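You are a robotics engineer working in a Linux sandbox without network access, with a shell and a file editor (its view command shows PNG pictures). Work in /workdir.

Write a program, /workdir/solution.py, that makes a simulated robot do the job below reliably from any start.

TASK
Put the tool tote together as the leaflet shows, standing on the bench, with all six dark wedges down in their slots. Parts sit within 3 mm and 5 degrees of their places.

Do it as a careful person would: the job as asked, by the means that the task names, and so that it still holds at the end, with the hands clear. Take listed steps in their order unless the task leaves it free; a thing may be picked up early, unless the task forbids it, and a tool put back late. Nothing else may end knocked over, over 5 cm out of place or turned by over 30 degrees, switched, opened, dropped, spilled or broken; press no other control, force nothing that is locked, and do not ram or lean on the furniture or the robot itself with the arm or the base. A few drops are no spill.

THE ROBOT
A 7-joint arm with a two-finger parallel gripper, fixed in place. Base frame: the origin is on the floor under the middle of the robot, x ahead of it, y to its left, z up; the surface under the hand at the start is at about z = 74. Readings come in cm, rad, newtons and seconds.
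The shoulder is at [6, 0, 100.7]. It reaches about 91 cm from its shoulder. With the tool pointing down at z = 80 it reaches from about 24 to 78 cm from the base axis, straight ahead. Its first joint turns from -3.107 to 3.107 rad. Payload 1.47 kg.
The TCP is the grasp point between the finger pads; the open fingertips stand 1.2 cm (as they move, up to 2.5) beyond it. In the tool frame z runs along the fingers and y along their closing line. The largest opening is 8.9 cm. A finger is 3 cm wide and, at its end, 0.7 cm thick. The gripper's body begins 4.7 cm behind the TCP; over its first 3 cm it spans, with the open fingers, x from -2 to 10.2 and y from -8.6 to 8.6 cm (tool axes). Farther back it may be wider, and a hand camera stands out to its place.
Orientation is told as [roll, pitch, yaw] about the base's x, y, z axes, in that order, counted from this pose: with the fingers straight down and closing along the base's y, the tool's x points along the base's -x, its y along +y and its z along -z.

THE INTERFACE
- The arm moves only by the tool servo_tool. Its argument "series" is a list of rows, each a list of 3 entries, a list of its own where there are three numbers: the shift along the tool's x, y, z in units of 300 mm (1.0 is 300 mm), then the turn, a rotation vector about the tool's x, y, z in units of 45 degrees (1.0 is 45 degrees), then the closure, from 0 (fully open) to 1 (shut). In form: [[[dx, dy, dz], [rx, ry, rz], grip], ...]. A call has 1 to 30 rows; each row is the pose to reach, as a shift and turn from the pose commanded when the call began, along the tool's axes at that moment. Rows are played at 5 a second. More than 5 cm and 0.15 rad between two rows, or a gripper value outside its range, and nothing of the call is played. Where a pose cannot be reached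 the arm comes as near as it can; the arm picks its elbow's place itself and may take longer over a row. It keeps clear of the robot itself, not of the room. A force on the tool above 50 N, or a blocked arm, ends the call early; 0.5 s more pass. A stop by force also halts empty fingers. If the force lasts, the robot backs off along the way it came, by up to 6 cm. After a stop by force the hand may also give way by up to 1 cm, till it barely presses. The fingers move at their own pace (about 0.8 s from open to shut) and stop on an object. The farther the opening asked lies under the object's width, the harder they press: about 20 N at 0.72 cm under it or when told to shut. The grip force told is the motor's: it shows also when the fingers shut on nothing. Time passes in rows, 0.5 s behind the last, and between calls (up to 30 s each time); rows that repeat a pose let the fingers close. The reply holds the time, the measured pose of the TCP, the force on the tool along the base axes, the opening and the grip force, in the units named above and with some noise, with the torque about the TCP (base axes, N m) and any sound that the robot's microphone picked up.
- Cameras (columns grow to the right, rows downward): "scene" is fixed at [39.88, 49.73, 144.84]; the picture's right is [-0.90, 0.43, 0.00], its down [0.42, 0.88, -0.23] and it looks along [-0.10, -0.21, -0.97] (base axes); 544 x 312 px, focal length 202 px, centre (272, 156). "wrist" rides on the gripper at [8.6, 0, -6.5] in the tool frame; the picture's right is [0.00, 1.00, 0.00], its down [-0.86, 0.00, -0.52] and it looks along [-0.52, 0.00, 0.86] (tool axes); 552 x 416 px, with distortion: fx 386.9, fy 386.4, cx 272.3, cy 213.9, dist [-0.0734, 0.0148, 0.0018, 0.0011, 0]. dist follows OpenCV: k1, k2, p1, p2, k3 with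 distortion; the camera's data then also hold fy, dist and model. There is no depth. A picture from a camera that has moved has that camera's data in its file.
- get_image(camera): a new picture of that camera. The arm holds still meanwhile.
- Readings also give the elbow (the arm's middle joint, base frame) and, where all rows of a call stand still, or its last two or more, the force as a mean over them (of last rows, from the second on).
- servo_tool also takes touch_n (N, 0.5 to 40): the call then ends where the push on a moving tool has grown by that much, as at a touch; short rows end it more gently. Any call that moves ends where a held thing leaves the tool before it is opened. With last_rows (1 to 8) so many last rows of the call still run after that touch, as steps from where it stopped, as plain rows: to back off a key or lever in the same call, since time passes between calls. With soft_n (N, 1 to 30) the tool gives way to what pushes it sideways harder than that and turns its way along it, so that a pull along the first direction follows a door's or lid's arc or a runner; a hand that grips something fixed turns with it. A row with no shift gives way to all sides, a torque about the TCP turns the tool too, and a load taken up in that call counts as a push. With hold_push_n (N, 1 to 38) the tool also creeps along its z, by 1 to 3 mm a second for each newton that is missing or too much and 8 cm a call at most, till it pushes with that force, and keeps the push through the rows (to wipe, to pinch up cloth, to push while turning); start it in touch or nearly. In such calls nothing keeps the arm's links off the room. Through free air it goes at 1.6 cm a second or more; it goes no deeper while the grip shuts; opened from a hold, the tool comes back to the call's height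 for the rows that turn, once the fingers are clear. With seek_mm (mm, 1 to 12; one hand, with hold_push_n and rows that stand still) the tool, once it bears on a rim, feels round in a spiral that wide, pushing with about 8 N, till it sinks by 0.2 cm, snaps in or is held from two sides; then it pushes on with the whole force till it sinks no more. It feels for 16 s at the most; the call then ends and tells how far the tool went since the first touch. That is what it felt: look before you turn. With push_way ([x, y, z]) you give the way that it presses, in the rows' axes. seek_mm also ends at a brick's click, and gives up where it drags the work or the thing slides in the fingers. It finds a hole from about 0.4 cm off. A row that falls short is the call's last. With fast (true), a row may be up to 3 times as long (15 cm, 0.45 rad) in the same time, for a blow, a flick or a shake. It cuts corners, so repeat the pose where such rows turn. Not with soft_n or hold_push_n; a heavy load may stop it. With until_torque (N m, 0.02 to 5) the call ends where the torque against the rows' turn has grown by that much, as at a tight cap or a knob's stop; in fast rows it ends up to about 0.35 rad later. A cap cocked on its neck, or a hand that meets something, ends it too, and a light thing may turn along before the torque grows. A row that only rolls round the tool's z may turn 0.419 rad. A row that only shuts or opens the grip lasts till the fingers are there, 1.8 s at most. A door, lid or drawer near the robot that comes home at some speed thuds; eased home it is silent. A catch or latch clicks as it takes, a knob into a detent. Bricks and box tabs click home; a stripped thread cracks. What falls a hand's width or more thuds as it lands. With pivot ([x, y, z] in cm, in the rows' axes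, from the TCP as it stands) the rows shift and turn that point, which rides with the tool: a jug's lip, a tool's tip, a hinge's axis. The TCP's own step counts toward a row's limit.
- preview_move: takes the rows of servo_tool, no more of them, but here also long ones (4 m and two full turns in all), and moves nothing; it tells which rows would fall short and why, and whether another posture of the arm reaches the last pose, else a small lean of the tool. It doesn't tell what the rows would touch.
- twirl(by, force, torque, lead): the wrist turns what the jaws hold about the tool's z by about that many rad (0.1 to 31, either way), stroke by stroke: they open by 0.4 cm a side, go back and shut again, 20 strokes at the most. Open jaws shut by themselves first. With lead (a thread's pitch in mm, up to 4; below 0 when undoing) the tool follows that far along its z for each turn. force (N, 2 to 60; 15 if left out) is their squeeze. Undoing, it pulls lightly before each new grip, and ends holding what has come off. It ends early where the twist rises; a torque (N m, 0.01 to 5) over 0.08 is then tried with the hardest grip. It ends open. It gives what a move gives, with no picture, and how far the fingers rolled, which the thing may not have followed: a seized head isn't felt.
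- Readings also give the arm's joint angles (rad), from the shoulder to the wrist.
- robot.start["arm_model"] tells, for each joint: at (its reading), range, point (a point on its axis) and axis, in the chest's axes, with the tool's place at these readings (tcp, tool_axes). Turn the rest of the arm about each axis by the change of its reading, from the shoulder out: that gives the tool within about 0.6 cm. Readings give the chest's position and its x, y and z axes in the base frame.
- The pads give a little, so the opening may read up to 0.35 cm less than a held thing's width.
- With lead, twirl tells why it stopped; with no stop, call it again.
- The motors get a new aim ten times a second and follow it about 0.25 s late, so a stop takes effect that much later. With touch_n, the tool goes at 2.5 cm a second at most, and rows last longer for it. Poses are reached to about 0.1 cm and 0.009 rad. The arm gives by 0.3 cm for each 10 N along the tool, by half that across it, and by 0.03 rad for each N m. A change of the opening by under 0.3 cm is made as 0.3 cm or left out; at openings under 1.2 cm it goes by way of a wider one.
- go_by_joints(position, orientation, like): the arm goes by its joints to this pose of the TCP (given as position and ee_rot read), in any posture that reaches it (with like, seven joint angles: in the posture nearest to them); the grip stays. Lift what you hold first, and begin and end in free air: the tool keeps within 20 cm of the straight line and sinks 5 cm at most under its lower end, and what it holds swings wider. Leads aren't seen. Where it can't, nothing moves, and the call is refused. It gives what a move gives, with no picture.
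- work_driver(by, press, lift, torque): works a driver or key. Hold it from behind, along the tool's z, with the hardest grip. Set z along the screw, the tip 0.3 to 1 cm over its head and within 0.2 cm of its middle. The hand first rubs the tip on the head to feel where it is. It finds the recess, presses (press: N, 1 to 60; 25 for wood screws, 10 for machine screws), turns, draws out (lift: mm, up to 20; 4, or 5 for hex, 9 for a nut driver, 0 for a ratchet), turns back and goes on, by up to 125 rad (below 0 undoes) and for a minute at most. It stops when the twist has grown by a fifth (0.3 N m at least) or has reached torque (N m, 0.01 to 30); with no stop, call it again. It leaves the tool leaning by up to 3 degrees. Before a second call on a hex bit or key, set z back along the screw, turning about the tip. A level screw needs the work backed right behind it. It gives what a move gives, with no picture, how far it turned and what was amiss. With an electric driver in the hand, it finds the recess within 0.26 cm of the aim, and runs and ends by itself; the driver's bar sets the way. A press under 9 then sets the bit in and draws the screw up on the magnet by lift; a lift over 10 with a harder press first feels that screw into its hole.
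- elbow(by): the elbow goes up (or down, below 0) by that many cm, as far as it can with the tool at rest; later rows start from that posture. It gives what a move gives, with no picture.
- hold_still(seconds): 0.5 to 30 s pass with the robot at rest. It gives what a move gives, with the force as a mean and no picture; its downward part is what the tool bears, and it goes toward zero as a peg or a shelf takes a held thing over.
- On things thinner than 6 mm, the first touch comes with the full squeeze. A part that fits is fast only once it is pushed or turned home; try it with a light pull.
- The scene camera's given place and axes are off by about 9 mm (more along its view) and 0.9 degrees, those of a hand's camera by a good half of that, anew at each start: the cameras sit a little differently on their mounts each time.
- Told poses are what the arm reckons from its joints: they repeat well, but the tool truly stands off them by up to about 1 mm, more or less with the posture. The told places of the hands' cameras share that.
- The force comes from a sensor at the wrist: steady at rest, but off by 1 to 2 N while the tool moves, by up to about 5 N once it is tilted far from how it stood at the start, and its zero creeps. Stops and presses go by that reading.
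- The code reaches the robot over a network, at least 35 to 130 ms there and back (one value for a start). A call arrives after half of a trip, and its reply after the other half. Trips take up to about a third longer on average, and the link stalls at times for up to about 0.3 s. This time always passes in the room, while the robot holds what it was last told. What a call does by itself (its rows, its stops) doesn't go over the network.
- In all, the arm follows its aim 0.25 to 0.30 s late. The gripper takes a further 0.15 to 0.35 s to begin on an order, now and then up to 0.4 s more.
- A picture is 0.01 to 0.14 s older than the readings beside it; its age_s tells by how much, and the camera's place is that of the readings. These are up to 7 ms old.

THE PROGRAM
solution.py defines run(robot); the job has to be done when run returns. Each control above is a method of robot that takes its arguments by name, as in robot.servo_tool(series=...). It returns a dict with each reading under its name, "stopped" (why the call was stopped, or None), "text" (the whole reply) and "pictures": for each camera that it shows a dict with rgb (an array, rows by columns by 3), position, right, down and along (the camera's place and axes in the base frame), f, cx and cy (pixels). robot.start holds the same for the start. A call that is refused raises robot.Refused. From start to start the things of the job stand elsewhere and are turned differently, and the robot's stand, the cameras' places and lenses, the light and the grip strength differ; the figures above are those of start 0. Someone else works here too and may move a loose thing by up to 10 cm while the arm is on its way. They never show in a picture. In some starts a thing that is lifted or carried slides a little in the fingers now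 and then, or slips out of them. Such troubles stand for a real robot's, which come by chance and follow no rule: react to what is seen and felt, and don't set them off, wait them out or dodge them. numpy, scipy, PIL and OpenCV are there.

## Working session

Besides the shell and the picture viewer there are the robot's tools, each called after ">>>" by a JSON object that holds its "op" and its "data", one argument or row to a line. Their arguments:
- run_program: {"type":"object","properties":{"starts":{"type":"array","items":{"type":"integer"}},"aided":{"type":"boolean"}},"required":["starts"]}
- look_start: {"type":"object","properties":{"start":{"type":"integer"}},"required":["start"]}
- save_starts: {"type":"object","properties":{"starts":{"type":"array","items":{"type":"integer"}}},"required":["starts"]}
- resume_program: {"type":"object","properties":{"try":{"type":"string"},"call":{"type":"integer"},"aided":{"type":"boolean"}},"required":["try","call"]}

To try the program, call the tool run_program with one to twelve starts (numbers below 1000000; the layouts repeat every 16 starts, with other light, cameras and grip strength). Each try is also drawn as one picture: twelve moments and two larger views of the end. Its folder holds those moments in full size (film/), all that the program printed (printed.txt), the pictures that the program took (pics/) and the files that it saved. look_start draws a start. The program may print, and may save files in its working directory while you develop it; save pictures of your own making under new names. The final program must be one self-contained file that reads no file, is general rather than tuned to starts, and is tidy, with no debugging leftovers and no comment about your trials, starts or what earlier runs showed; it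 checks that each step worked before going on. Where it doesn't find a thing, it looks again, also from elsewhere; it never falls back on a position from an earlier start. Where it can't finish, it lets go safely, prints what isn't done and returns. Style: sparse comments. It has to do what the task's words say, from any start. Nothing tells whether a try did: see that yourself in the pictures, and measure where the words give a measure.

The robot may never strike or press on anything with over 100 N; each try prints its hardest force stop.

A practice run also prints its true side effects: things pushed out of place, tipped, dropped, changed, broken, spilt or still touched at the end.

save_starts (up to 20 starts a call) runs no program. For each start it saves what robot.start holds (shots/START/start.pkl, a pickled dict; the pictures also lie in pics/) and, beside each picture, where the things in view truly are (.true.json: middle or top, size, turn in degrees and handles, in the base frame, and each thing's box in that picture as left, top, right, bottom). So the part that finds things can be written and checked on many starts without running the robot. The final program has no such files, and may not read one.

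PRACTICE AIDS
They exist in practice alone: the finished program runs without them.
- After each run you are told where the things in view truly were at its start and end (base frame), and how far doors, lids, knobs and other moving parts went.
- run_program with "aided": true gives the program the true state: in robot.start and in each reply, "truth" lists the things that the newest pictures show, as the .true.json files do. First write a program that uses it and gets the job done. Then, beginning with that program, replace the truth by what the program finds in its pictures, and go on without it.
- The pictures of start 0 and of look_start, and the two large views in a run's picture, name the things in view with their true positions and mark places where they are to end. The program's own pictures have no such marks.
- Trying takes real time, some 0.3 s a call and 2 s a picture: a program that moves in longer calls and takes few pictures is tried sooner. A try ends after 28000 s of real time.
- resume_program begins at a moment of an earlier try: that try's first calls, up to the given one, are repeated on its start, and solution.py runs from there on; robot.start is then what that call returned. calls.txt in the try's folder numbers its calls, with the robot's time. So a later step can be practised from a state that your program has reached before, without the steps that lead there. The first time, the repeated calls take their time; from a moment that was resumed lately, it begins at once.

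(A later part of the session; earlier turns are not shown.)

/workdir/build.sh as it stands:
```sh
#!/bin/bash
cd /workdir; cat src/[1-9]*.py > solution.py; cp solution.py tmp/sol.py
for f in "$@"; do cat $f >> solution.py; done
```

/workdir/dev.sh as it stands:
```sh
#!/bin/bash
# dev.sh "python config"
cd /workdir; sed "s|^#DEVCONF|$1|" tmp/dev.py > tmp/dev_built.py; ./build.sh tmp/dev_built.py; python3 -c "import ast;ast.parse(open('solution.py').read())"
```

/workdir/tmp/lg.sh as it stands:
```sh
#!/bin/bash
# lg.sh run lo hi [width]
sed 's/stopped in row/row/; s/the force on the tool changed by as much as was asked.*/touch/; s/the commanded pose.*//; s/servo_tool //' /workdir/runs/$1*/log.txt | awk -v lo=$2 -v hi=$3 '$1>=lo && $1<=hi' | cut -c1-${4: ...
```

```bash
cd /workdir; ls runs | tail -3; bash tmp/lg.sh 049_start335 913 1100 150 | grep -v -E "lengthwise|cand" | head -50
```

```text
048_start334
048_start335
049_start335
 913 == next wedge done 12 clock 1747.5 cpu 2
 913 find bottom [46.5, 37.8, 76.0]
 933   found [49.9, 37.7, 75.9] up [0.0, 0.0, 1.0]
 933 check False False [1.07, 0.0, 0.0] [0.0, -0.0, 0.002]
 933 push 1.08
 938 look  bar left 1.06 tote 0.63/315 [49.78, 37.73, 74.05] [-0.0, -0.001] 
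 938 check False False [0.97, -0.0, 0.0] [-0.0, -0.0, 0.001]
 941 look  bar left -0.02 tote 0.60/392 [49.78, 37.78, 74.06] [-0.0, -0.001] 
 941 check False False [0.18, 0.0, 0.0] [0.0, -0.0, 0.0]
 944 look  bar left -0.08 tote 0.64/394 [49.79, 37.76, 74.04] [-0.0, -0.001] 
 944 check True False [-0.07, 0.01, -0.0] [0.0, 0.0, 0.001]
 945 == next wedge done 12 clock 1886.3 cpu 81
 945 take wedge [62.0, 21.5, 76.1] G [1.2, 0.0, 4.35] tilt 0.0 w 2.4 goal 0.7
 949 look  tote 0.75/82 [49.78, 37.75, 73.95] [0.0, 0.0] 
 952 look held 0.76/70 d[0.02, 0.0, -0.01] r[0.0, -0.003, -0.0] tote 0.39/4 [49.78, 37.75, 73.97] [0.0, 0.0] 
 952   opening 2.42
 952   route low 24 1 top 17.5
 955 look held 0.66/75 d[-0.02, 0.0, -0.02] r[0.0, -0.001, -0.0] left 4.56 miss [[-22.7, 1.5, 0.0]] rot [-0.001, 0.003, 0.002] tote 0.77/232 [49.8, 37
 955   route short 0 1 top 17.0
 957 look held 0.64/75 d[-0.02, 0.0, -0.02] r[0.0, -0.001, -0.0] left 4.12 miss [[-16.0, 0.2, 0.0]] rot [-0.0, 0.003, 0.002] tote 0.79/256 [49.81, 37.
 957 align 2.2 0
 959 look held 0.60/70 d[-0.02, 0.0, -0.02] r[-0.0, -0.001, -0.0] left 2.45 miss [[0.2, 0.1, 0.0]] rot [0.005, 0.0, 0.001] tote 0.77/272 [49.8, 37.77,
 967   creep True steps 7 of 0.65 F [0.6, 0.7, 0.8, 0.8, 0.7, 0.7, 0.7, 0.7]
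 968 look held 0.60/65 d[-0.02, 0.01, -0.02] r[-0.001, -0.001, -0.0] left 1.74 miss [[0.1, 0.3, 0.0]] rot [0.005, -0.0, 0.0] tote 0.76/275 [49.8, 37.7
 979   creep False steps 9 of 1.3 F [0.7, 0.6, 0.6, 0.6, 0.7, 0.7, 0.6, 0.7, 1.3, 3.0]
 982 look  tote 0.81/400 [49.82, 37.78, 73.93] [-0.0, -0.0] 
 982 check True False [0.07, 0.01, 0.0] [-0.0, 0.0, 0.0]
 982 inspect
 998 check True False [-0.04, -0.02, -0.0] [0.0, -0.0, 0.001]
 998   inspected 14
```

```bash
cd /workdir; ./dev.sh "MAX_TROUBLE=14"; grep -n "^RESUME\|^MAX_TROUBLE" solution.py; rm -rf tmp/src_050; cp -r src tmp/src_050; df -h /workdir | tail -1
```

```text
2570:RESUME = None
2572:MAX_TROUBLE = 2
2573:MAX_TROUBLE=14
/dev/vda        252G   13G   69G  16% /
```

>>> {"op": "run_program", "data": {
  "starts": [336,337,338,339,340,341,342,343,344,345,346,347]
}}

```text
start 336: the program ran to its end; ended at 1394 s after 755 calls; force stops 0; side effects: none; picture: runs/050_start336/film.png
truly, at the start (base frame, cm): tote bottom middle [51.6, 35.4, 76.0], turned -54.0 degrees; tote end middle [37.3, 60.6, 82.2], turned -43.0 degrees; tote end middle [72.5, 29.3, 82.2], turned 135.0 degrees; grooved side middle [30.4, 65.2, 76.7], turned 42.0 degrees; grooved side middle [68.6, 17.5, 76.7], turned 48.0 degrees; tote divider middle [53.5, 48.0, 76.0], turned 138.0 degrees; tote divider middle [74.7, 8.4, 76.0], turned -147.0 degrees; handle bar middle [42.4, 28.4, 74.8], turned -50.0 degrees; tusk wedge middle [40.2, 53.1, 76.1], turned -76.0 degrees; tusk wedge middle [23.3, 46.3, 76.1], turned 10.0 degrees; tusk wedge middle [25.9, 43.2, 76.1], turned -35.0 degrees; tusk wedge middle [54.0, 15.2, 76.1], turned 167.0 degrees; tusk wedge middle [30.5, 46.4, 76.1], turned -154.0 degrees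; tusk wedge middle [57.3, 9.5, 76.1], turned 5.0 degrees; key stand middle [36.2, 26.3, 75.4], turned -45.0 degrees
truly, at the end (base frame, cm): tote bottom middle [51.4, 35.1, 76.0], turned -54.0 degrees; tote end middle [45.0, 43.8, 82.2], turned -54.0 degrees; tote end middle [57.7, 26.4, 82.2], turned 126.0 degrees; grooved side middle [46.9, 31.7, 79.3], turned -54.0 degrees; grooved side middle [55.9, 38.4, 79.3], turned 126.0 degrees; tote divider middle [49.4, 37.8, 80.0], turned 36.0 degrees; tote divider middle [53.4, 32.3, 80.0], turned -144.0 degrees; handle bar middle [51.3, 35.1, 88.2], turned -54.0 degrees; tusk wedge middle [46.3, 46.4, 77.9], turned -54.0 degrees; tusk wedge middle [58.5, 25.4, 88.9], turned -54.0 degrees; tusk wedge middle [44.2, 44.9, 88.9], turned -54.0 degrees; tusk wedge middle [42.2, 43.4, 77.9], turned 126.0 degrees; leaflet middle [64.6, 62.5, 87.3], turned -51.0 degrees; key stand middle [36.2, 26.3, 75.4], turned -45.0 degrees
Trying again: things have moved.
The tote is assembled.
seated 13 cpu 277

start 337: the program ran to its end; ended at 2011 s after 969 calls; force stops 0; side effects: none; picture: runs/050_start337/film.png
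truly, at the start (base frame, cm): tote bottom middle [55.5, 32.8, 76.0], turned -56.0 degrees; tote end middle [44.4, 55.4, 82.2], turned -46.0 degrees; tote end middle [78.9, 22.1, 82.2], turned 137.0 degrees; grooved side middle [38.9, 56.9, 76.7], turned 41.0 degrees; grooved side middle [76.1, 8.9, 76.7], turned 42.0 degrees; tote divider middle [32.5, 57.8, 76.0], turned 39.0 degrees; tote divider middle [85.7, 5.3, 76.0], turned 48.0 degrees; handle bar middle [72.9, 23.8, 74.8], turned -136.0 degrees; tusk wedge middle [66.1, 46.4, 76.1], turned 43.0 degrees; tusk wedge middle [33.5, 42.6, 76.1], turned -71.0 degrees; tusk wedge middle [53.1, 50.2, 76.1], turned 44.0 degrees; tusk wedge middle [29.6, 33.5, 76.1], turned -119.0 degrees; tusk wedge middle [67.6, 12.7, 76.1], turned 130.0 degrees; tusk wedge middle [65.6, 38.5, 76.1], turned -12.0 degrees; key stand middle [46.8, 22.8, 75.4], turned -45.0 degrees
truly, at the end (base frame, cm): tote bottom middle [54.4, 33.8, 76.0], turned -55.0 degrees; tote end middle [48.3, 42.7, 82.2], turned -55.0 degrees; tote end middle [60.5, 24.9, 82.2], turned 125.0 degrees; grooved side middle [58.9, 37.1, 79.3], turned 125.0 degrees; grooved side middle [49.7, 30.7, 79.3], turned -55.0 degrees; tote divider middle [52.4, 36.7, 80.0], turned 35.0 degrees; tote divider middle [56.3, 31.2, 80.0], turned -145.0 degrees; handle bar middle [54.5, 33.7, 88.2], turned 125.0 degrees; tusk wedge middle [45.4, 42.3, 77.9], turned -55.0 degrees; tusk wedge middle [47.6, 43.7, 88.9], turned -55.0 degrees; tusk wedge middle [49.6, 45.3, 77.9], turned 125.0 degrees; key stand middle [46.8, 22.8, 75.4], turned -45.0 degrees; leaflet middle [76.5, 57.7, 87.3], turned -48.0 degrees
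Trying again: the handle bar slipped out.
Trying again: the handle bar is out of reach.
Trying again: the handle bar is out of reach.
The tote is assembled.
seated 13 cpu 309

start 338: the program ran to its end; ended at 1970 s after 982 calls; force stops 0; side effects: none; picture: runs/050_start338/film.png
truly, at the start (base frame, cm): tote bottom middle [45.6, 49.3, 76.0], turned 129.0 degrees; tote end middle [31.6, 62.6, 82.2], turned -58.0 degrees; tote end middle [65.7, 28.5, 82.2], turned 149.0 degrees; grooved side middle [24.5, 71.0, 76.7], turned 46.0 degrees; grooved side middle [72.3, 22.2, 76.7], turned 60.0 degrees; tote divider middle [17.0, 49.8, 76.0], turned 161.0 degrees; tote divider middle [78.3, 4.9, 76.0], turned -125.0 degrees; handle bar middle [41.5, 34.1, 74.8], turned -31.0 degrees; tusk wedge middle [25.3, 64.6, 76.1], turned 127.0 degrees; tusk wedge middle [29.2, 47.3, 76.1], turned -89.0 degrees; tusk wedge middle [57.5, 33.2, 76.1], turned -151.0 degrees; tusk wedge middle [25.0, 54.5, 76.1], turned 25.0 degrees; tusk wedge middle [64.2, 39.0, 76.1], turned -61.0 degrees; tusk wedge middle [54.6, 16.5, 76.1], turned -71.0 degrees; key stand middle [32.7, 29.9, 75.4], turned -45.0 degrees
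truly, at the end (base frame, cm): tote bottom middle [46.5, 48.1, 76.0], turned 140.0 degrees; tote end middle [38.3, 55.0, 82.2], turned -39.0 degrees; grooved side middle [42.9, 43.8, 79.3], turned -40.0 degrees; grooved side middle [50.0, 52.5, 79.3], turned 140.0 degrees; tote divider middle [43.9, 50.3, 80.0], turned -129.0 degrees; tote divider middle [49.0, 45.9, 80.0], turned -129.0 degrees; handle bar middle [46.6, 48.0, 88.2], turned -40.0 degrees; tusk wedge middle [37.3, 55.9, 88.9], turned -39.0 degrees; tusk wedge middle [39.0, 57.9, 77.9], turned -39.0 degrees; leaflet middle [70.5, 60.1, 87.3], turned -51.0 degrees; key stand middle [33.2, 29.0, 75.4], turned -46.0 degrees
Trying again: the fingers met something.
Trying again: the wedge slipped out.
Trying again: the wedge slipped out.
The tote is assembled.
seated 13 cpu 300

start 339: the program ran to its end; ended at 1508 s after 794 calls; force stops 0; side effects: none; picture: runs/050_start339/film.png
truly, at the start (base frame, cm): tote bottom middle [51.1, 37.4, 76.0], turned 141.0 degrees; tote end middle [33.2, 58.0, 82.2], turned -35.0 degrees; tote end middle [67.0, 22.7, 82.2], turned 121.0 degrees; grooved side middle [24.2, 63.6, 76.7], turned 40.0 degrees; grooved side middle [75.0, 18.4, 76.7], turned 62.0 degrees; tote divider middle [9.9, 45.3, 76.0], turned 137.0 degrees; tote divider middle [47.0, 27.3, 76.0], turned -42.0 degrees; handle bar middle [37.8, 25.2, 74.8], turned -46.0 degrees; tusk wedge middle [39.3, 51.6, 76.1], turned 106.0 degrees; tusk wedge middle [54.1, 12.5, 76.1], turned -50.0 degrees; tusk wedge middle [29.6, 40.3, 76.1], turned -92.0 degrees; tusk wedge middle [36.4, 48.2, 76.1], turned 16.0 degrees; tusk wedge middle [31.0, 45.6, 76.1], turned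 69.0 degrees; tusk wedge middle [47.2, 8.9, 76.1], turned -70.0 degrees; key stand middle [32.7, 22.8, 75.4], turned -45.0 degrees
truly, at the end (base frame, cm): tote bottom middle [50.8, 37.3, 76.0], turned 142.0 degrees; tote end middle [42.2, 43.9, 82.2], turned -38.0 degrees; tote end middle [59.3, 30.7, 82.2], turned 142.0 degrees; grooved side middle [47.3, 32.8, 79.3], turned -38.0 degrees; grooved side middle [54.2, 41.8, 79.3], turned 142.0 degrees; tote divider middle [48.1, 39.4, 80.0], turned 52.0 degrees; tote divider middle [53.5, 35.3, 80.0], turned -128.0 degrees; handle bar middle [50.8, 37.3, 88.2], turned -38.0 degrees; tusk wedge middle [41.2, 44.7, 88.9], turned 142.0 degrees; tusk wedge middle [42.8, 46.8, 77.9], turned -38.0 degrees; tusk wedge middle [39.6, 42.7, 77.9], turned -37.0 degrees; tusk wedge middle [60.4, 29.9, 88.9], turned -38.0 degrees; leaflet middle [62.9, 55.1, 87.3], turned -44.0 degrees; key stand middle [32.7, 22.8, 75.4], turned -45.0 degrees
The tote is assembled.
seated 13 cpu 270

start 340: the program ran to its end; ended at 1498 s after 819 calls; force stops 0; side effects: none; picture: runs/050_start340/film.png
truly, at the start (base frame, cm): tote bottom middle [43.8, 39.4, 76.0], turned -65.0 degrees; tote end middle [30.3, 53.0, 82.2], turned -47.0 degrees; tote end middle [67.0, 20.7, 82.2], turned 131.0 degrees; grooved side middle [25.3, 57.3, 76.7], turned 58.0 degrees; grooved side middle [74.0, 17.6, 76.7], turned 43.0 degrees; tote divider middle [9.0, 47.8, 76.0], turned 63.0 degrees; tote divider middle [55.0, 10.8, 76.0], turned -137.0 degrees; handle bar middle [28.1, 29.2, 74.8], turned 141.0 degrees; tusk wedge middle [17.6, 44.2, 76.1], turned 76.0 degrees; tusk wedge middle [30.7, 34.4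, 76.1], turned 61.0 degrees; tusk wedge middle [35.6, 29.7, 76.1], turned 93.0 degrees; tusk wedge middle [45.8, 19.4, 76.1], turned -152.0 degrees; tusk wedge middle [47.8, 0.9, 76.1], turned -156.0 degrees; key stand middle [29.1, 19.2, 75.4], turned -45.0 degrees; leaflet middle [61.1, 57.5, 87.3], turned -38.0 degrees
truly, at the end (base frame, cm): tote bottom middle [43.5, 39.5, 76.0], turned -64.0 degrees; tote end middle [38.8, 49.2, 82.2], turned -64.0 degrees; tote end middle [48.2, 29.7, 82.2], turned 116.0 degrees; grooved side middle [48.7, 41.8, 79.3], turned 116.0 degrees; grooved side middle [38.5, 36.9, 79.3], turned -64.0 degrees; tote divider middle [42.1, 42.4, 80.0], turned 26.0 degrees; tote divider middle [45.1, 36.3, 80.0], turned -154.0 degrees; handle bar middle [43.5, 39.5, 88.2], turned 116.0 degrees; tusk wedge middle [38.2, 50.4, 88.9], turned 116.0 degrees; tusk wedge middle [35.9, 49.3, 77.9], turned 116.0 degrees; tusk wedge middle [40.6, 51.5, 77.9], turned 116.0 degrees; leaflet middle [61.1, 57.5, 87.3], turned -38.0 degrees; key stand middle [29.1, 19.2, 75.4], turned -45.0 degrees
Trying again: things have moved.
The tote is assembled.
seated 13 cpu 242

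start 341: the program ran to its end; ended at 1516 s after 819 calls; force stops 0; side effects: none; picture: runs/050_start341/film.png
truly, at the start (base frame, cm): tote bottom middle [46.0, 29.0, 76.0], turned -45.0 degrees; tote end middle [31.3, 47.1, 82.2], turned -57.0 degrees; tote end middle [62.0, 17.2, 82.2], turned 143.0 degrees; grooved side middle [22.0, 49.2, 76.7], turned 48.0 degrees; grooved side middle [74.8, 16.2, 76.7], turned 44.0 degrees; tote divider middle [17.9, 52.4, 76.0], turned 59.0 degrees; tote divider middle [63.0, -4.2, 76.0], turned 30.0 degrees; handle bar middle [37.3, 18.5, 74.8], turned -47.0 degrees; tusk wedge middle [31.0, 38.0, 76.1], turned 1.0 degrees; tusk wedge middle [58.4, 34.9, 76.1], turned 145.0 degrees; tusk wedge middle [15.4, 37.5, 76.1], turned 146.0 degrees; tusk wedge middle [45.9, 17.2, 76.1], turned 92.0 degrees; tusk wedge middle [54.2, 1.4, 76.1], turned -127.0 degrees; key stand middle [32.7, 15.7, 75.4], turned -45.0 degrees
truly, at the end (base frame, cm): tote bottom middle [45.7, 28.9, 76.0], turned -46.0 degrees; tote end middle [38.2, 36.7, 82.2], turned -46.0 degrees; tote end middle [53.2, 21.1, 82.2], turned 134.0 degrees; grooved side middle [41.5, 25.1, 79.3], turned -46.0 degrees; grooved side middle [49.6, 32.9, 79.3], turned 134.0 degrees; tote divider middle [43.3, 31.5, 80.0], turned 44.0 degrees; tote divider middle [48.0, 26.6, 80.0], turned 44.0 degrees; handle bar middle [45.7, 28.9, 88.2], turned -46.0 degrees; tusk wedge middle [37.3, 37.7, 88.9], turned 134.0 degrees; leaflet middle [63.3, 54.5, 87.3], turned -44.0 degrees; key stand middle [32.7, 15.7, 75.4], turned -45.0 degrees
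The tote is assembled.
seated 13 cpu 231

start 342: the program ran to its end; ended at 1539 s after 845 calls; force stops 0; side effects: none; picture: runs/050_start342/film.png
truly, at the start (base frame, cm): tote bottom middle [47.2, 5.7, 76.0], turned -91.0 degrees; tote end middle [55.4, 27.7, 82.2], turned -77.0 degrees; tote end middle [56.8, -15.5, 82.2], turned 96.0 degrees; grooved side middle [49.3, 35.7, 76.7], turned 1.0 degrees; grooved side middle [38.9, -29.5, 76.7], turned -9.0 degrees; tote divider middle [56.3, 3.4, 76.0], turned 82.0 degrees; tote divider middle [71.4, -31.3, 76.0], turned 35.0 degrees; handle bar middle [36.8, -0.7, 74.8], turned -90.0 degrees; tusk wedge middle [31.8, 33.1, 76.1], turned 127.0 degrees; tusk wedge middle [24.6, -2.7, 76.1], turned 43.0 degrees; tusk wedge middle [58.7, 12.5, 76.1], turned -35.0 degrees; tusk wedge middle [39.1, 24.6, 76.1], turned 142.0 degrees; tusk wedge middle [32.4, 27.1, 76.1], turned 64.0 degrees; tusk wedge middle [41.0, -15.1, 76.1], turned 135.0 degrees
truly, at the end (base frame, cm): tote bottom middle [47.0, 5.7, 76.0], turned -91.0 degrees; tote end middle [47.2, 16.5, 82.2], turned -91.0 degrees; tote end middle [46.7, -5.2, 82.2], turned 89.0 degrees; grooved side middle [52.6, 5.4, 79.3], turned 89.0 degrees; grooved side middle [41.3, 5.7, 79.3], turned -92.0 degrees; tote divider middle [46.9, 2.1, 80.0], turned -1.0 degrees; tote divider middle [47.0, 8.9, 80.0], turned -1.0 degrees; handle bar middle [46.9, 5.7, 88.2], turned 88.0 degrees; tusk wedge middle [47.3, 17.8, 88.9], turned 89.0 degrees; tusk wedge middle [46.6, -6.4, 88.9], turned 89.0 degrees; tusk wedge middle [49.9, 17.7, 77.9], turned -91.0 degrees; tusk wedge middle [44.7, 17.9, 77.9], turned 89.0 degrees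; leaflet middle [74.4, 13.3, 87.3], turned -91.0 degrees; key stand middle [29.2, 3.0, 75.4], turned -90.0 degrees
Trying again: things have moved.
The tote is assembled.
seated 13 cpu 194

start 343: the program ran to its end; ended at 1751 s after 932 calls; force stops 0; side effects: none; picture: runs/050_start343/film.png
truly, at the start (base frame, cm): tote bottom middle [49.3, 42.3, 76.0], turned -49.0 degrees; tote end middle [24.8, 57.6, 82.2], turned -38.0 degrees; tote end middle [70.0, 31.8, 82.2], turned 139.0 degrees; grooved side middle [28.4, 69.8, 76.7], turned 44.0 degrees; grooved side middle [74.2, 26.5, 76.7], turned 57.0 degrees; tote divider middle [35.4, 43.4, 76.0], turned -40.0 degrees; tote divider middle [60.2, 17.7, 76.0], turned -69.0 degrees; handle bar middle [32.9, 31.8, 74.8], turned -46.0 degrees; tusk wedge middle [26.6, 44.2, 76.1], turned -58.0 degrees; tusk wedge middle [19.6, 44.8, 76.1], turned 128.0 degrees; tusk wedge middle [9.8, 57.5, 76.1], turned -118.0 degrees; tusk wedge middle [46.9, 30.6, 76.1], turned 16.0 degrees; tusk wedge middle [40.2, 33.4, 76.1], turned -48.0 degrees; tusk wedge middle [49.8, 15.6, 76.1], turned 12.0 degrees; key stand middle [29.1, 26.3, 75.4], turned -45.0 degrees
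truly, at the end (base frame, cm): tote bottom middle [49.3, 42.1, 76.0], turned -48.0 degrees; tote end middle [42.1, 50.2, 82.2], turned -48.0 degrees; tote end middle [56.4, 34.1, 82.2], turned 131.0 degrees; grooved side middle [45.1, 38.4, 79.3], turned -48.0 degrees; grooved side middle [53.5, 45.8, 79.3], turned 132.0 degrees; tote divider middle [47.0, 44.7, 80.0], turned 42.0 degrees; tote divider middle [51.5, 39.6, 80.0], turned -138.0 degrees; handle bar middle [49.3, 42.1, 88.2], turned -48.0 degrees; tusk wedge middle [39.3, 49.5, 77.9], turned -48.0 degrees; tusk wedge middle [41.2, 51.1, 88.9], turned 132.0 degrees; tusk wedge middle [43.2, 52.9, 77.9], turned -48.0 degrees; tusk wedge middle [57.3, 33.1, 88.9], turned -49.0 degrees; leaflet middle [60.5, 58.3, 87.3], turned -45.0 degrees; key stand middle [29.1, 26.3, 75.4], turned -45.0 degrees
Trying again: the wedge slipped out.
Trying again: the side has slid in the fingers.
The tote is assembled.
seated 13 cpu 244

start 344: the program ran to its end; ended at 1674 s after 855 calls; force stops 0; side effects: none; picture: runs/050_start344/film.png
truly, at the start (base frame, cm): tote bottom middle [51.7, 41.2, 76.0], turned 110.0 degrees; tote end middle [36.0, 53.1, 82.2], turned -47.0 degrees; tote end middle [72.7, 21.8, 82.2], turned 135.0 degrees; grooved side middle [33.9, 59.7, 76.7], turned 50.0 degrees; grooved side middle [72.3, 13.2, 76.7], turned 43.0 degrees; tote divider middle [28.3, 61.6, 76.0], turned -154.0 degrees; tote divider middle [70.6, 0.0, 76.0], turned -88.0 degrees; handle bar middle [46.4, 24.8, 74.8], turned -50.0 degrees; tusk wedge middle [55.1, 9.4, 76.1], turned -169.0 degrees; tusk wedge middle [61.8, 12.3, 76.1], turned -22.0 degrees; tusk wedge middle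 [30.8, 41.4, 76.1], turned -43.0 degrees; tusk wedge middle [60.4, 19.1, 76.1], turned -146.0 degrees; tusk wedge middle [57.4, 4.0, 76.1], turned -135.0 degrees; tusk wedge middle [74.0, 8.1, 76.1], turned 73.0 degrees; key stand middle [39.7, 22.8, 75.4], turned -45.0 degrees
truly, at the end (base frame, cm): tote bottom middle [51.8, 40.8, 76.0], turned 127.0 degrees; tote end middle [45.4, 49.4, 82.2], turned -53.0 degrees; grooved side middle [56.4, 44.1, 79.3], turned 127.0 degrees; grooved side middle [47.3, 37.4, 79.3], turned -53.0 degrees; tote divider middle [49.8, 43.5, 80.0], turned -143.0 degrees; tote divider middle [53.9, 38.0, 80.0], turned -143.0 degrees; handle bar middle [51.8, 40.9, 88.2], turned -53.0 degrees; tusk wedge middle [42.5, 49.0, 77.9], turned -53.0 degrees; tusk wedge middle [46.7, 52.1, 77.9], turned -53.0 degrees; tusk wedge middle [44.6, 50.6, 88.9], turned 127.0 degrees; leaflet middle [77.5, 49.4, 87.3], turned -40.0 degrees; key stand middle [39.7, 22.8, 75.4], turned -45.0 degrees
Trying again: the handle bar slipped out.
Trying again: the handle bar slipped out.
Trying again: the handle bar slipped out.
Trying again: the fingers met something.
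Trying again: the wedge slipped out.
The tote is assembled.
seated 13 cpu 247

start 345: the program ran to its end; ended at 1501 s after 813 calls; force stops 0; side effects: none; picture: runs/050_start345/film.png
truly, at the start (base frame, cm): tote bottom middle [53.1, -9.2, 76.0], turned 117.0 degrees; tote end middle [51.0, 15.3, 82.2], turned -89.0 degrees; tote end middle [51.0, -30.4, 82.2], turned 108.0 degrees; grooved side middle [38.1, 23.0, 76.7], turned -4.0 degrees; grooved side middle [54.0, -39.4, 76.7], turned -1.0 degrees; tote divider middle [47.5, 9.4, 76.0], turned 14.0 degrees; tote divider middle [50.8, -43.9, 76.0], turned 16.0 degrees; handle bar middle [38.6, -20.0, 74.8], turned -91.0 degrees; tusk wedge middle [32.8, 15.0, 76.1], turned -46.0 degrees; tusk wedge middle [39.1, 9.6, 76.1], turned 137.0 degrees; tusk wedge middle [28.5, -35.9, 76.1], turned 124.0 degrees; tusk wedge middle [34.1, -18.4, 76.1], turned -144.0 degrees; tusk wedge middle [34.3, 10.5, 76.1], turned 82.0 degrees; tusk wedge middle [35.5, -44.8, 76.1], turned -35.0 degrees; key stand middle [29.2, -7.0, 75.4], turned -90.0 degrees
truly, at the end (base frame, cm): tote bottom middle [52.9, -9.4, 76.0], turned 105.0 degrees; tote end middle [50.0, 1.0, 82.2], turned -75.0 degrees; tote end middle [55.7, -19.9, 82.2], turned 106.0 degrees; grooved side middle [47.5, -11.0, 79.3], turned -75.0 degrees; grooved side middle [58.3, -8.0, 79.3], turned 105.0 degrees; tote divider middle [52.0, -6.2, 80.0], turned 16.0 degrees; tote divider middle [53.8, -12.8, 80.0], turned 16.0 degrees; handle bar middle [52.9, -9.4, 88.2], turned 105.0 degrees; tusk wedge middle [49.7, 2.3, 88.9], turned 105.0 degrees; tusk wedge middle [53.6, -21.8, 77.9], turned 105.0 degrees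; tusk wedge middle [58.6, -20.4, 77.9], turned 105.0 degrees; tusk wedge middle [56.1, -21.1, 88.9], turned -74.0 degrees; leaflet middle [77.9, -10.4, 87.3], turned -91.0 degrees; key stand middle [29.2, -7.0, 75.4], turned -90.0 degrees
Trying again: the side has slid in the fingers.
Trying again: the side has slid in the fingers.
Trying again: things have moved.
The tote is assembled.
seated 13 cpu 225

start 346: the program ran to its end; ended at 1585 s after 828 calls; force stops 0; side effects: none; picture: runs/050_start346/film.png
truly, at the start (base frame, cm): tote bottom middle [39.9, 39.6, 76.0], turned -37.0 degrees; tote end middle [27.4, 57.5, 82.2], turned -15.0 degrees; tote end middle [59.8, 31.9, 82.2], turned 143.0 degrees; grooved side middle [28.2, 71.8, 76.7], turned 33.0 degrees; grooved side middle [57.4, 16.5, 76.7], turned 34.0 degrees; tote divider middle [13.6, 60.6, 76.0], turned -28.0 degrees; tote divider middle [83.4, 26.7, 76.0], turned 77.0 degrees; handle bar middle [29.5, 35.5, 74.8], turned -45.0 degrees; tusk wedge middle [37.9, 61.5, 76.1], turned 36.0 degrees; tusk wedge middle [9.5, 50.1, 76.1], turned 171.0 degrees; tusk wedge middle [41.0, 11.7, 76.1], turned 127.0 degrees; tusk wedge middle [54.3, 42.1, 76.1], turned -14.0 degrees; tusk wedge middle [38.7, 15.5, 76.1], turned -136.0 degrees; tusk wedge middle [9.1, 44.3, 76.1], turned 109.0 degrees; key stand middle [25.6, 29.9, 75.4], turned -45.0 degrees
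truly, at the end (base frame, cm): tote bottom middle [39.8, 39.5, 76.0], turned -37.0 degrees; tote end middle [31.2, 46.0, 82.2], turned -37.0 degrees; tote end middle [48.4, 32.9, 82.2], turned 143.0 degrees; grooved side middle [43.4, 43.9, 79.3], turned 143.0 degrees; grooved side middle [36.5, 34.9, 79.3], turned -37.0 degrees; tote divider middle [37.3, 41.5, 80.0], turned 53.0 degrees; tote divider middle [42.6, 37.3, 80.0], turned -127.0 degrees; handle bar middle [39.8, 39.5, 88.2], turned 143.0 degrees; tusk wedge middle [30.1, 46.8, 88.9], turned -37.0 degrees; key stand middle [25.5, 29.9, 75.4], turned -45.0 degrees; leaflet middle [59.7, 62.0, 87.3], turned -40.0 degrees
The tote is assembled.
seated 13 cpu 219

start 347: the program ran to its end; ended at 1621 s after 866 calls; force stops 0; side effects: none; picture: runs/050_start347/film.png
truly, at the start (base frame, cm): tote bottom middle [41.5, 33.1, 76.0], turned -48.0 degrees; tote end middle [32.5, 58.5, 82.2], turned -51.0 degrees; tote end middle [58.9, 22.2, 82.2], turned 121.0 degrees; grooved side middle [27.2, 61.8, 76.7], turned 44.0 degrees; grooved side middle [66.1, 15.3, 76.7], turned 56.0 degrees; tote divider middle [16.8, 41.3, 76.0], turned 2.0 degrees; tote divider middle [79.0, 8.4, 76.0], turned 115.0 degrees; handle bar middle [34.3, 24.9, 74.8], turned -43.0 degrees; tusk wedge middle [25.8, 16.3, 76.1], turned 106.0 degrees; tusk wedge middle [45.9, 49.2, 76.1], turned 161.0 degrees; tusk wedge middle [47.8, 12.0, 76.1], turned 39.0 degrees; tusk wedge middle [42.2, 45.1, 76.1], turned -154.0 degrees; tusk wedge middle [50.9, 7.7, 76.1], turned -90.0 degrees; tusk wedge middle [21.8, 20.3, 76.1], turned 82.0 degrees; key stand middle [29.1, 19.2, 75.4], turned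 -45.0 degrees
truly, at the end (base frame, cm): tote bottom middle [41.3, 33.1, 76.0], turned -48.0 degrees; tote end middle [34.2, 41.2, 82.2], turned -48.0 degrees; tote end middle [48.5, 25.0, 82.2], turned 132.0 degrees; grooved side middle [37.2, 29.3, 79.3], turned -48.0 degrees; grooved side middle [45.7, 36.7, 79.3], turned 132.0 degrees; tote divider middle [39.2, 35.6, 80.0], turned 42.0 degrees; tote divider middle [43.7, 30.5, 80.0], turned -138.0 degrees; handle bar middle [41.3, 33.2, 88.2], turned -49.0 degrees; tusk wedge middle [49.4, 24.1, 88.9], turned 132.0 degrees; tusk wedge middle [35.2, 43.9, 77.9], turned 132.0 degrees; tusk wedge middle [33.3, 42.2, 88.9], turned -48.0 degrees; tusk wedge middle [31.3, 40.5, 77.9], turned -48.0 degrees; key stand middle [29.1, 19.2, 75.4], turned -45.0 degrees; leaflet middle [60.9, 58.4, 87.3], turned -46.0 degrees
The tote is assembled.
seated 13 cpu 203
```

```bash
cd /workdir; export OMP_NUM_THREADS=1; cat tmp/fin.py; python3 tmp/fin.py 050 2; grep -H "blocked" runs/050*/log.txt | cut -c1-160
```

```text
import sys,glob,cv2,numpy as np,re
run=sys.argv[1]; k=int(sys.argv[2]) if len(sys.argv)>2 else 2
rows=[]
for d in sorted(glob.glob(f'runs/{run}_start*')):
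    fs=sorted(glob.glob(d+'/pics/*wrist.png'),key=lambda f:int(re.search(r'(\d+)_wrist',f)[1]))[-k:]
    ims=[cv2.resize(cv2.imread(f),(368,277),interpolation=cv2.INTER_AREA) for f in fs]
    cv2.putText(ims[0],d.split('start')[1],(5,22),0,.7,(0,0,255),2); rows.append(np.hstack(ims))
per=max(1,4//k)
while len(rows)%per: rows.append(rows[0]*0)
rows=[np.hstack(rows[i:i+per]) for i in range(0,len(rows),per)]
cv2.imwrite('tmp/v.png',np.vstack(rows))
```

View /workdir/tmp/v.png

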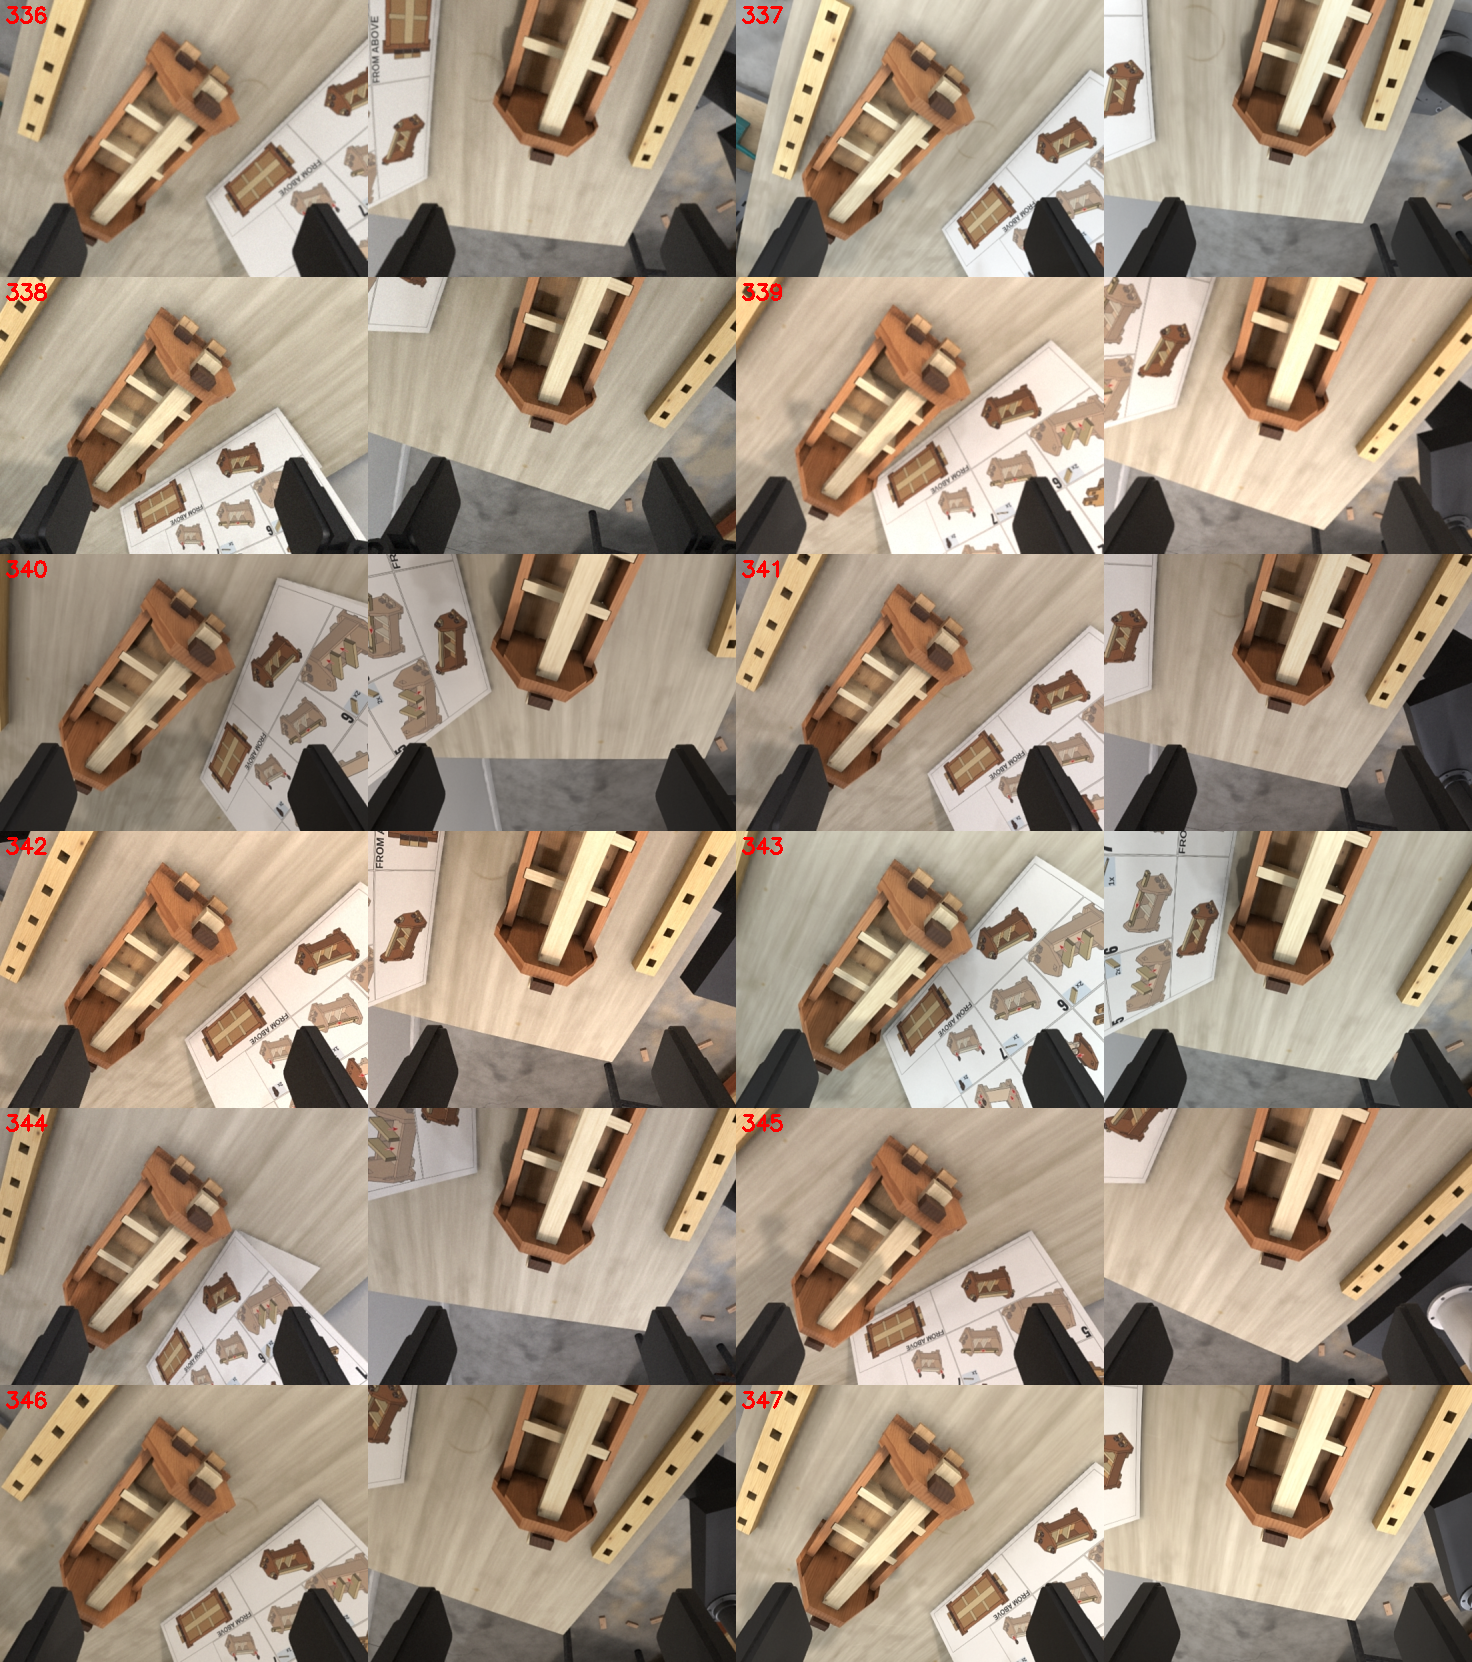

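```bash
cd /workdir; n=$(grep -m1 "out of reach" runs/050_start337/log.txt | awk '{print $1}'); bash tmp/lg.sh 050_start337 $((n-25)) $((n+60)) 150 | grep -v -E "force|lengthwise" | head -60; echo ------; grep -n -E "TROUBLE|== next|take |  !|drag|found" runs/050_start338/log.txt | sed 's/servo_tool stopped in//' | cut -d: -f2- | cut -c1-140 | head -70
```

```text
 791   creep True steps 18 of 1.77 F [15.3, 15.5, 16.0, 15.8, 14.7, 13.2, 12.4, 11.3, 11.1, 11.4, 11.0, 11.3, 12.7, 12.4, 14.2, 15.4, 16.8, 16.5, 17.8
 792 look held 0.11/91 d[0.06, 0.01, 0.04] r[-0.001, -0.002, 0.001] left 1.99 miss [[-5.2, -1.0, 0.0]] rot [-0.009, -0.01, 0.009] tote 0.81/449 [55.14
 793   ! row 2: touch
 797   creep False steps 2 of 1.3 F [-0.7, 1.0, 3.2]
 800 look  tote 0.83/297 [55.11, 32.81, 73.84] [0.0, 0.0] 
 800 check False True [-0.07, -0.06, 1.91] [-0.0, -0.0, -0.0]
 800 == next wedge done 11 clock 1603.3 cpu 241
 800 find wedge [48.5, 42.9, 90.7]
 810   cand [(0.72, 156, [47.7, 44.5, 89.5], [1.0, -0.0, 0.0]), (0.63, 160, [47.7, 44.5, 89.5], [1.0, 0.1, 0.0]), (0.48, 108, [48.2, 43.8, 88.0], [-0.
 810   found [47.7, 44.5, 89.5] up [1.0, -0.02, 0.0]
 810 check False False [0.42, -0.01, -0.0] [-0.0, 0.0, -0.003]
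 810 push 0.47
 810 TROUBLE the handle bar is out of reach
 810 == next handle bar done 10 clock 1630.2 cpu 257
 810 push 0.47
 810 TROUBLE the handle bar is out of reach
 810 == next handle bar done 10 clock 1630.2 cpu 257
 810 take wedge [47.7, 44.5, 89.5] G [1.95, 0.0, 2.6] tilt 0.02 w 2.4 goal [69.5, -2.5, 74.5]
 814 look  bar left 0.52 tote 0.83/289 [55.13, 32.81, 73.84] [0.0, -0.0] 
 817 look held 0.64/92 d[-0.03, -0.01, 0.03] r[-0.001, -0.003, 0.001] bar left 0.49 tote 0.80/390 [55.12, 32.82, 73.89] [-0.0, 0.0] 
 817   opening 2.39
 817 set_down
 817   route low 104 5 top 18.7
 825 look held 0.69/92 d[-0.03, -0.0, 0.03] r[-0.0, -0.003, 0.0] bar left 0.50 tote 0.00/0 [55.12, 32.82, 73.88] [0.0, 0.0] 
 833   creep False steps 6 of 2.5 F [-0.2, -0.1, -0.2, -0.2, -0.4, 0.3, 3.4]
 836 look  bar left 0.50 tote 0.00/0 [55.12, 32.82, 73.88] [-0.0, -0.0] 
 836 == next handle bar done 10 clock 1707.3 cpu 263
 836 push 0.5
 841 look  bar left 0.54 tote 0.77/270 [55.2, 32.77, 73.85] [0.0, 0.0] 
 841 check False False [0.52, -0.0, -0.0] [-0.0, 0.0, -0.001]
 844 look  bar left 0.23 tote 0.81/309 [55.19, 32.77, 73.85] [0.0, -0.0] 
 844 check False False [0.26, -0.01, 0.0] [-0.0, -0.0, -0.002]
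 847 look  bar left -0.01 tote 0.78/288 [55.21, 32.75, 73.86] [0.0, -0.0] 
 847 check True False [-0.03, -0.01, 0.0] [0.0, -0.0, -0.002]
 848 == next wedge done 11 clock 1740.2 cpu 274
 848 take wedge [29.7, 33.5, 76.0] G [1.2, 0.0, 4.35] tilt 0.0 w 2.4 goal 0.7
 851 look  tote 0.00/0 [55.21, 32.75, 73.88] [-0.0, -0.0] 
 854 look held 0.68/57 d[-0.01, 0.0, -0.02] r[0.0, -0.0, 0.0] tote 0.00/0 [55.21, 32.75, 73.88] [0.0, 0.0] 
 854   opening 2.39
 854   route low 39 1 top 17.5
 858 look held 0.73/57 d[-0.03, 0.01, -0.01] r[-0.0, 0.001, 0.0] left 4.64 miss [[19.1, 0.3, 0.0]] rot [-0.002, -0.004, -0.014] tote 0.88/258 [55.25, 
 858   route short 0 1 top 17.0
 860 look held 0.77/57 d[-0.04, 0.01, -0.01] r[-0.0, 0.001, 0.0] left 4.24 miss [[16.7, -0.3, 0.0]] rot [-0.001, -0.004, 0.001] tote 0.89/253 [55.23, 
 860 align 2.2 0
 862 look held 0.75/56 d[-0.02, 0.02, -0.02] r[-0.001, 0.0, 0.0] left 2.53 miss [[1.3, 0.2, 0.0]] rot [-0.0, 0.0, 0.004] tote 0.89/264 [55.21, 32.73, 
 864 look held 0.75/57 d[-0.02, 0.01, -0.02] r[-0.0, 0.002, 0.0] left 2.47 miss [[-0.0, 0.6, 0.0]] rot [0.002, -0.004, -0.002] tote 0.89/265 [55.22, 3
------
  31 == next end done 0 clock 94.0 cpu 49
  31 take bottom [45.6, 49.3, 75.9] G [12.5, 2.6, 4.25] tilt 0.0 w 2.6 goal [46.6, 48.2, 73.9]
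  43 == next end done 0 clock 145.6 cpu 52
  43 take handle bar [41.5, 34.1, 74.7] G [-0.0, 0.0, 2.6] tilt 0.0 w 2.4 goal [42.5, 32.0, 73.9]
  47   !  row 7: the force on the tool changed by as much as was asked; the commanded pose now lies on the row's line, as far along as the t
  48 TROUBLE the fingers met something
  48 == next end done 0 clock 161.6 cpu 58
  56   found [45.4, 28.3, 74.7] up [-0.0, 0.0, 1.0]
  56 take wedge [57.5, 33.2, 76.0] G [0.6, 0.0, 4.35] tilt 0.0 w 2.4 goal [59.0, 11.0, 73.9]
  79 == next end done 0 clock 242.5 cpu 73
  79 take wedge [29.2, 47.3, 76.0] G [-0.15, 0.0, 4.34] tilt 0.13 w 2.4 goal [32.0, 42.5, 73.9]
 101 == next end done 0 clock 283.2 cpu 76
 101 take end [31.6, 62.7, 82.1] G [0.0, 0.0, 16.65] tilt 0.0 w 1.4 goal 0.0
 145 == next end done 1 clock 355.0 cpu 88
 145 take wedge [64.2, 39.0, 76.0] G [-0.6, 0.0, 4.35] tilt 0.0 w 2.4 goal [65.0, 6.5, 73.9]
 169 == next end done 1 clock 406.1 cpu 91
 169 take end [65.7, 28.6, 82.1] G [0.0, 0.0, 16.65] tilt 0.0 w 1.4 goal 0.0
 226 == next wedge done 2 clock 496.1 cpu 101
 226 take wedge [32.0, 42.5, 76.0] G [1.66, 0.0, 4.77] tilt 0.26 w 2.4 goal 0.7
 258 == next wedge done 3 clock 552.1 cpu 108
 258 take wedge [25.1, 54.5, 76.0] G [1.66, 0.0, 4.77] tilt 0.26 w 2.4 goal 0.7
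 291 == next wedge done 4 clock 602.9 cpu 112
 291 take wedge [54.6, 16.5, 76.0] G [1.66, 0.0, 4.77] tilt 0.26 w 2.4 goal 0.7
 325 == next wedge done 5 clock 669.6 cpu 120
 325 take wedge [59.1, 10.9, 76.0] G [1.66, 0.0, 4.77] tilt 0.26 w 2.4 goal 0.7
 356 == next side done 6 clock 719.8 cpu 124
 356 take side [72.4, 22.2, 76.6] G [-1.3, 0.0, 4.85] tilt 0.0 w 1.2 goal 0.0
 415 == next side done 7 clock 821.7 cpu 136
 415 take side [24.5, 71.0, 76.6] G [-0.47, 0.0, 3.24] tilt 0.26 w 1.2 goal [24.5, 53.0, 73.9]
 438 == next side done 7 clock 873.4 cpu 140
 438 take side [24.4, 53.0, 76.6] G [1.3, 0.0, 4.85] tilt 0.0 w 1.2 goal 0.0
 501 == next divider done 8 clock 982.7 cpu 154
 501 take divider [17.0, 49.8, 75.9] G [-0.0, 0.0, 2.85] tilt 0.0 w 1.2 goal 0.0
 554 == next divider done 9 clock 1073.1 cpu 162
 554 take divider [78.3, 4.9, 75.9] G [-3.8, 0.0, 2.85] tilt 0.0 w 1.2 goal [63.5, 14.0, 73.9]
 575 == next divider done 9 clock 1119.3 cpu 166
 575 take divider [63.5, 14.0, 75.9] G [-0.0, 0.0, 2.85] tilt 0.0 w 1.2 goal 0.0
 625 == next handle bar done 10 clock 1197.6 cpu 172
 625 take handle bar [45.4, 28.3, 74.7] G [7.5, 0.0, 2.6] tilt 0.0 w 2.4 goal 20.9
 665 == next handle bar done 10 clock 1272.9 cpu 183
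 665 take handle bar [62.7, 34.6, 87.1] G [-6.0, 0.0, 2.25] tilt 0.08 w 2.4 goal 7.5
 691 == next handle bar done 10 clock 1322.8 cpu 189
 691 take handle bar [51.9, 43.4, 88.1] G [-0.0, 0.0, 2.25] tilt 0.01 w 2.4 goal 4.6
 699   !  row 8: the force on the tool changed by as much as was asked; the commanded pose now lies on the row's line, as far along as the t
 708 == next handle bar done 10 clock 1351.5 cpu 202
 708 take handle bar [49.5, 45.5, 87.7] G [7.5, 0.0, 2.25] tilt 0.06 w 2.4 goal 2.6
 739 == next handle bar done 10 clock 1410.7 cpu 213
 751 == next wedge done 11 clock 1448.0 cpu 226
 751 take wedge [25.3, 64.6, 76.0] G [1.2, 0.0, 4.35] tilt 0.0 w 2.4 goal 0.7
 760   !  row 11: the held thing left the tool; the commanded pose is now the measured one []
 762 TROUBLE the wedge slipped out
 762 == next wedge done 11 clock 1476.6 cpu 229
 772   found [30.2, 61.2, 74.5] up [-1.0, 0.0, -0.0]
 772 take wedge [64.9, 6.2, 76.0] G [1.2, 0.0, 4.35] tilt 0.0 w 2.4 goal 0.7
 783   !  row 5: the held thing left the tool; the commanded pose is now the measured one []
 785 TROUBLE the wedge slipped out
 785 == next wedge done 11 clock 1549.6 cpu 245
 794   found [61.6, 37.0, 75.0] up [-0.0, 0.94, 0.34]
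 794 take wedge [61.6, 37.0, 75.0] G [0.0, 1.88, 2.7] tilt 0.61 w 1.2 goal [58.5, 25.6, 74.3]
 815 == next wedge done 11 clock 1627.3 cpu 262
 815 take wedge [58.8, 27.5, 75.0] G [0.0, 1.64, 3.46] tilt 0.17 w 1.2 goal [44.0, 30.5, 73.9]
 839 == next wedge done 11 clock 1677.5 cpu 268
 839 take wedge [44.1, 30.6, 76.0] G [1.2, 0.0, 4.35] tilt 0.0 w 2.4 goal 0.7
 881 == next wedge done 12 clock 1757.6 cpu 272
 881 take wedge [30.2, 61.2, 74.5] G [-1.95, 0.0, 3.2] tilt 0.0 w 2.4 goal [26.0, 57.5, 74.5]
 903 == next wedge done 12 clock 1800.2 cpu 276
 903 take wedge [24.5, 56.1, 74.5] G [-2.4, 0.0, 3.55] tilt 0.52 w 2.4 goal [11.0, 54.5, 73.9]
 925 == next wedge done 12 clock 1845.7 cpu 281
 925 take wedge [11.0, 54.5, 76.0] G [1.2, 0.0, 4.35] tilt 0.0 w 2.4 goal 0.7
```

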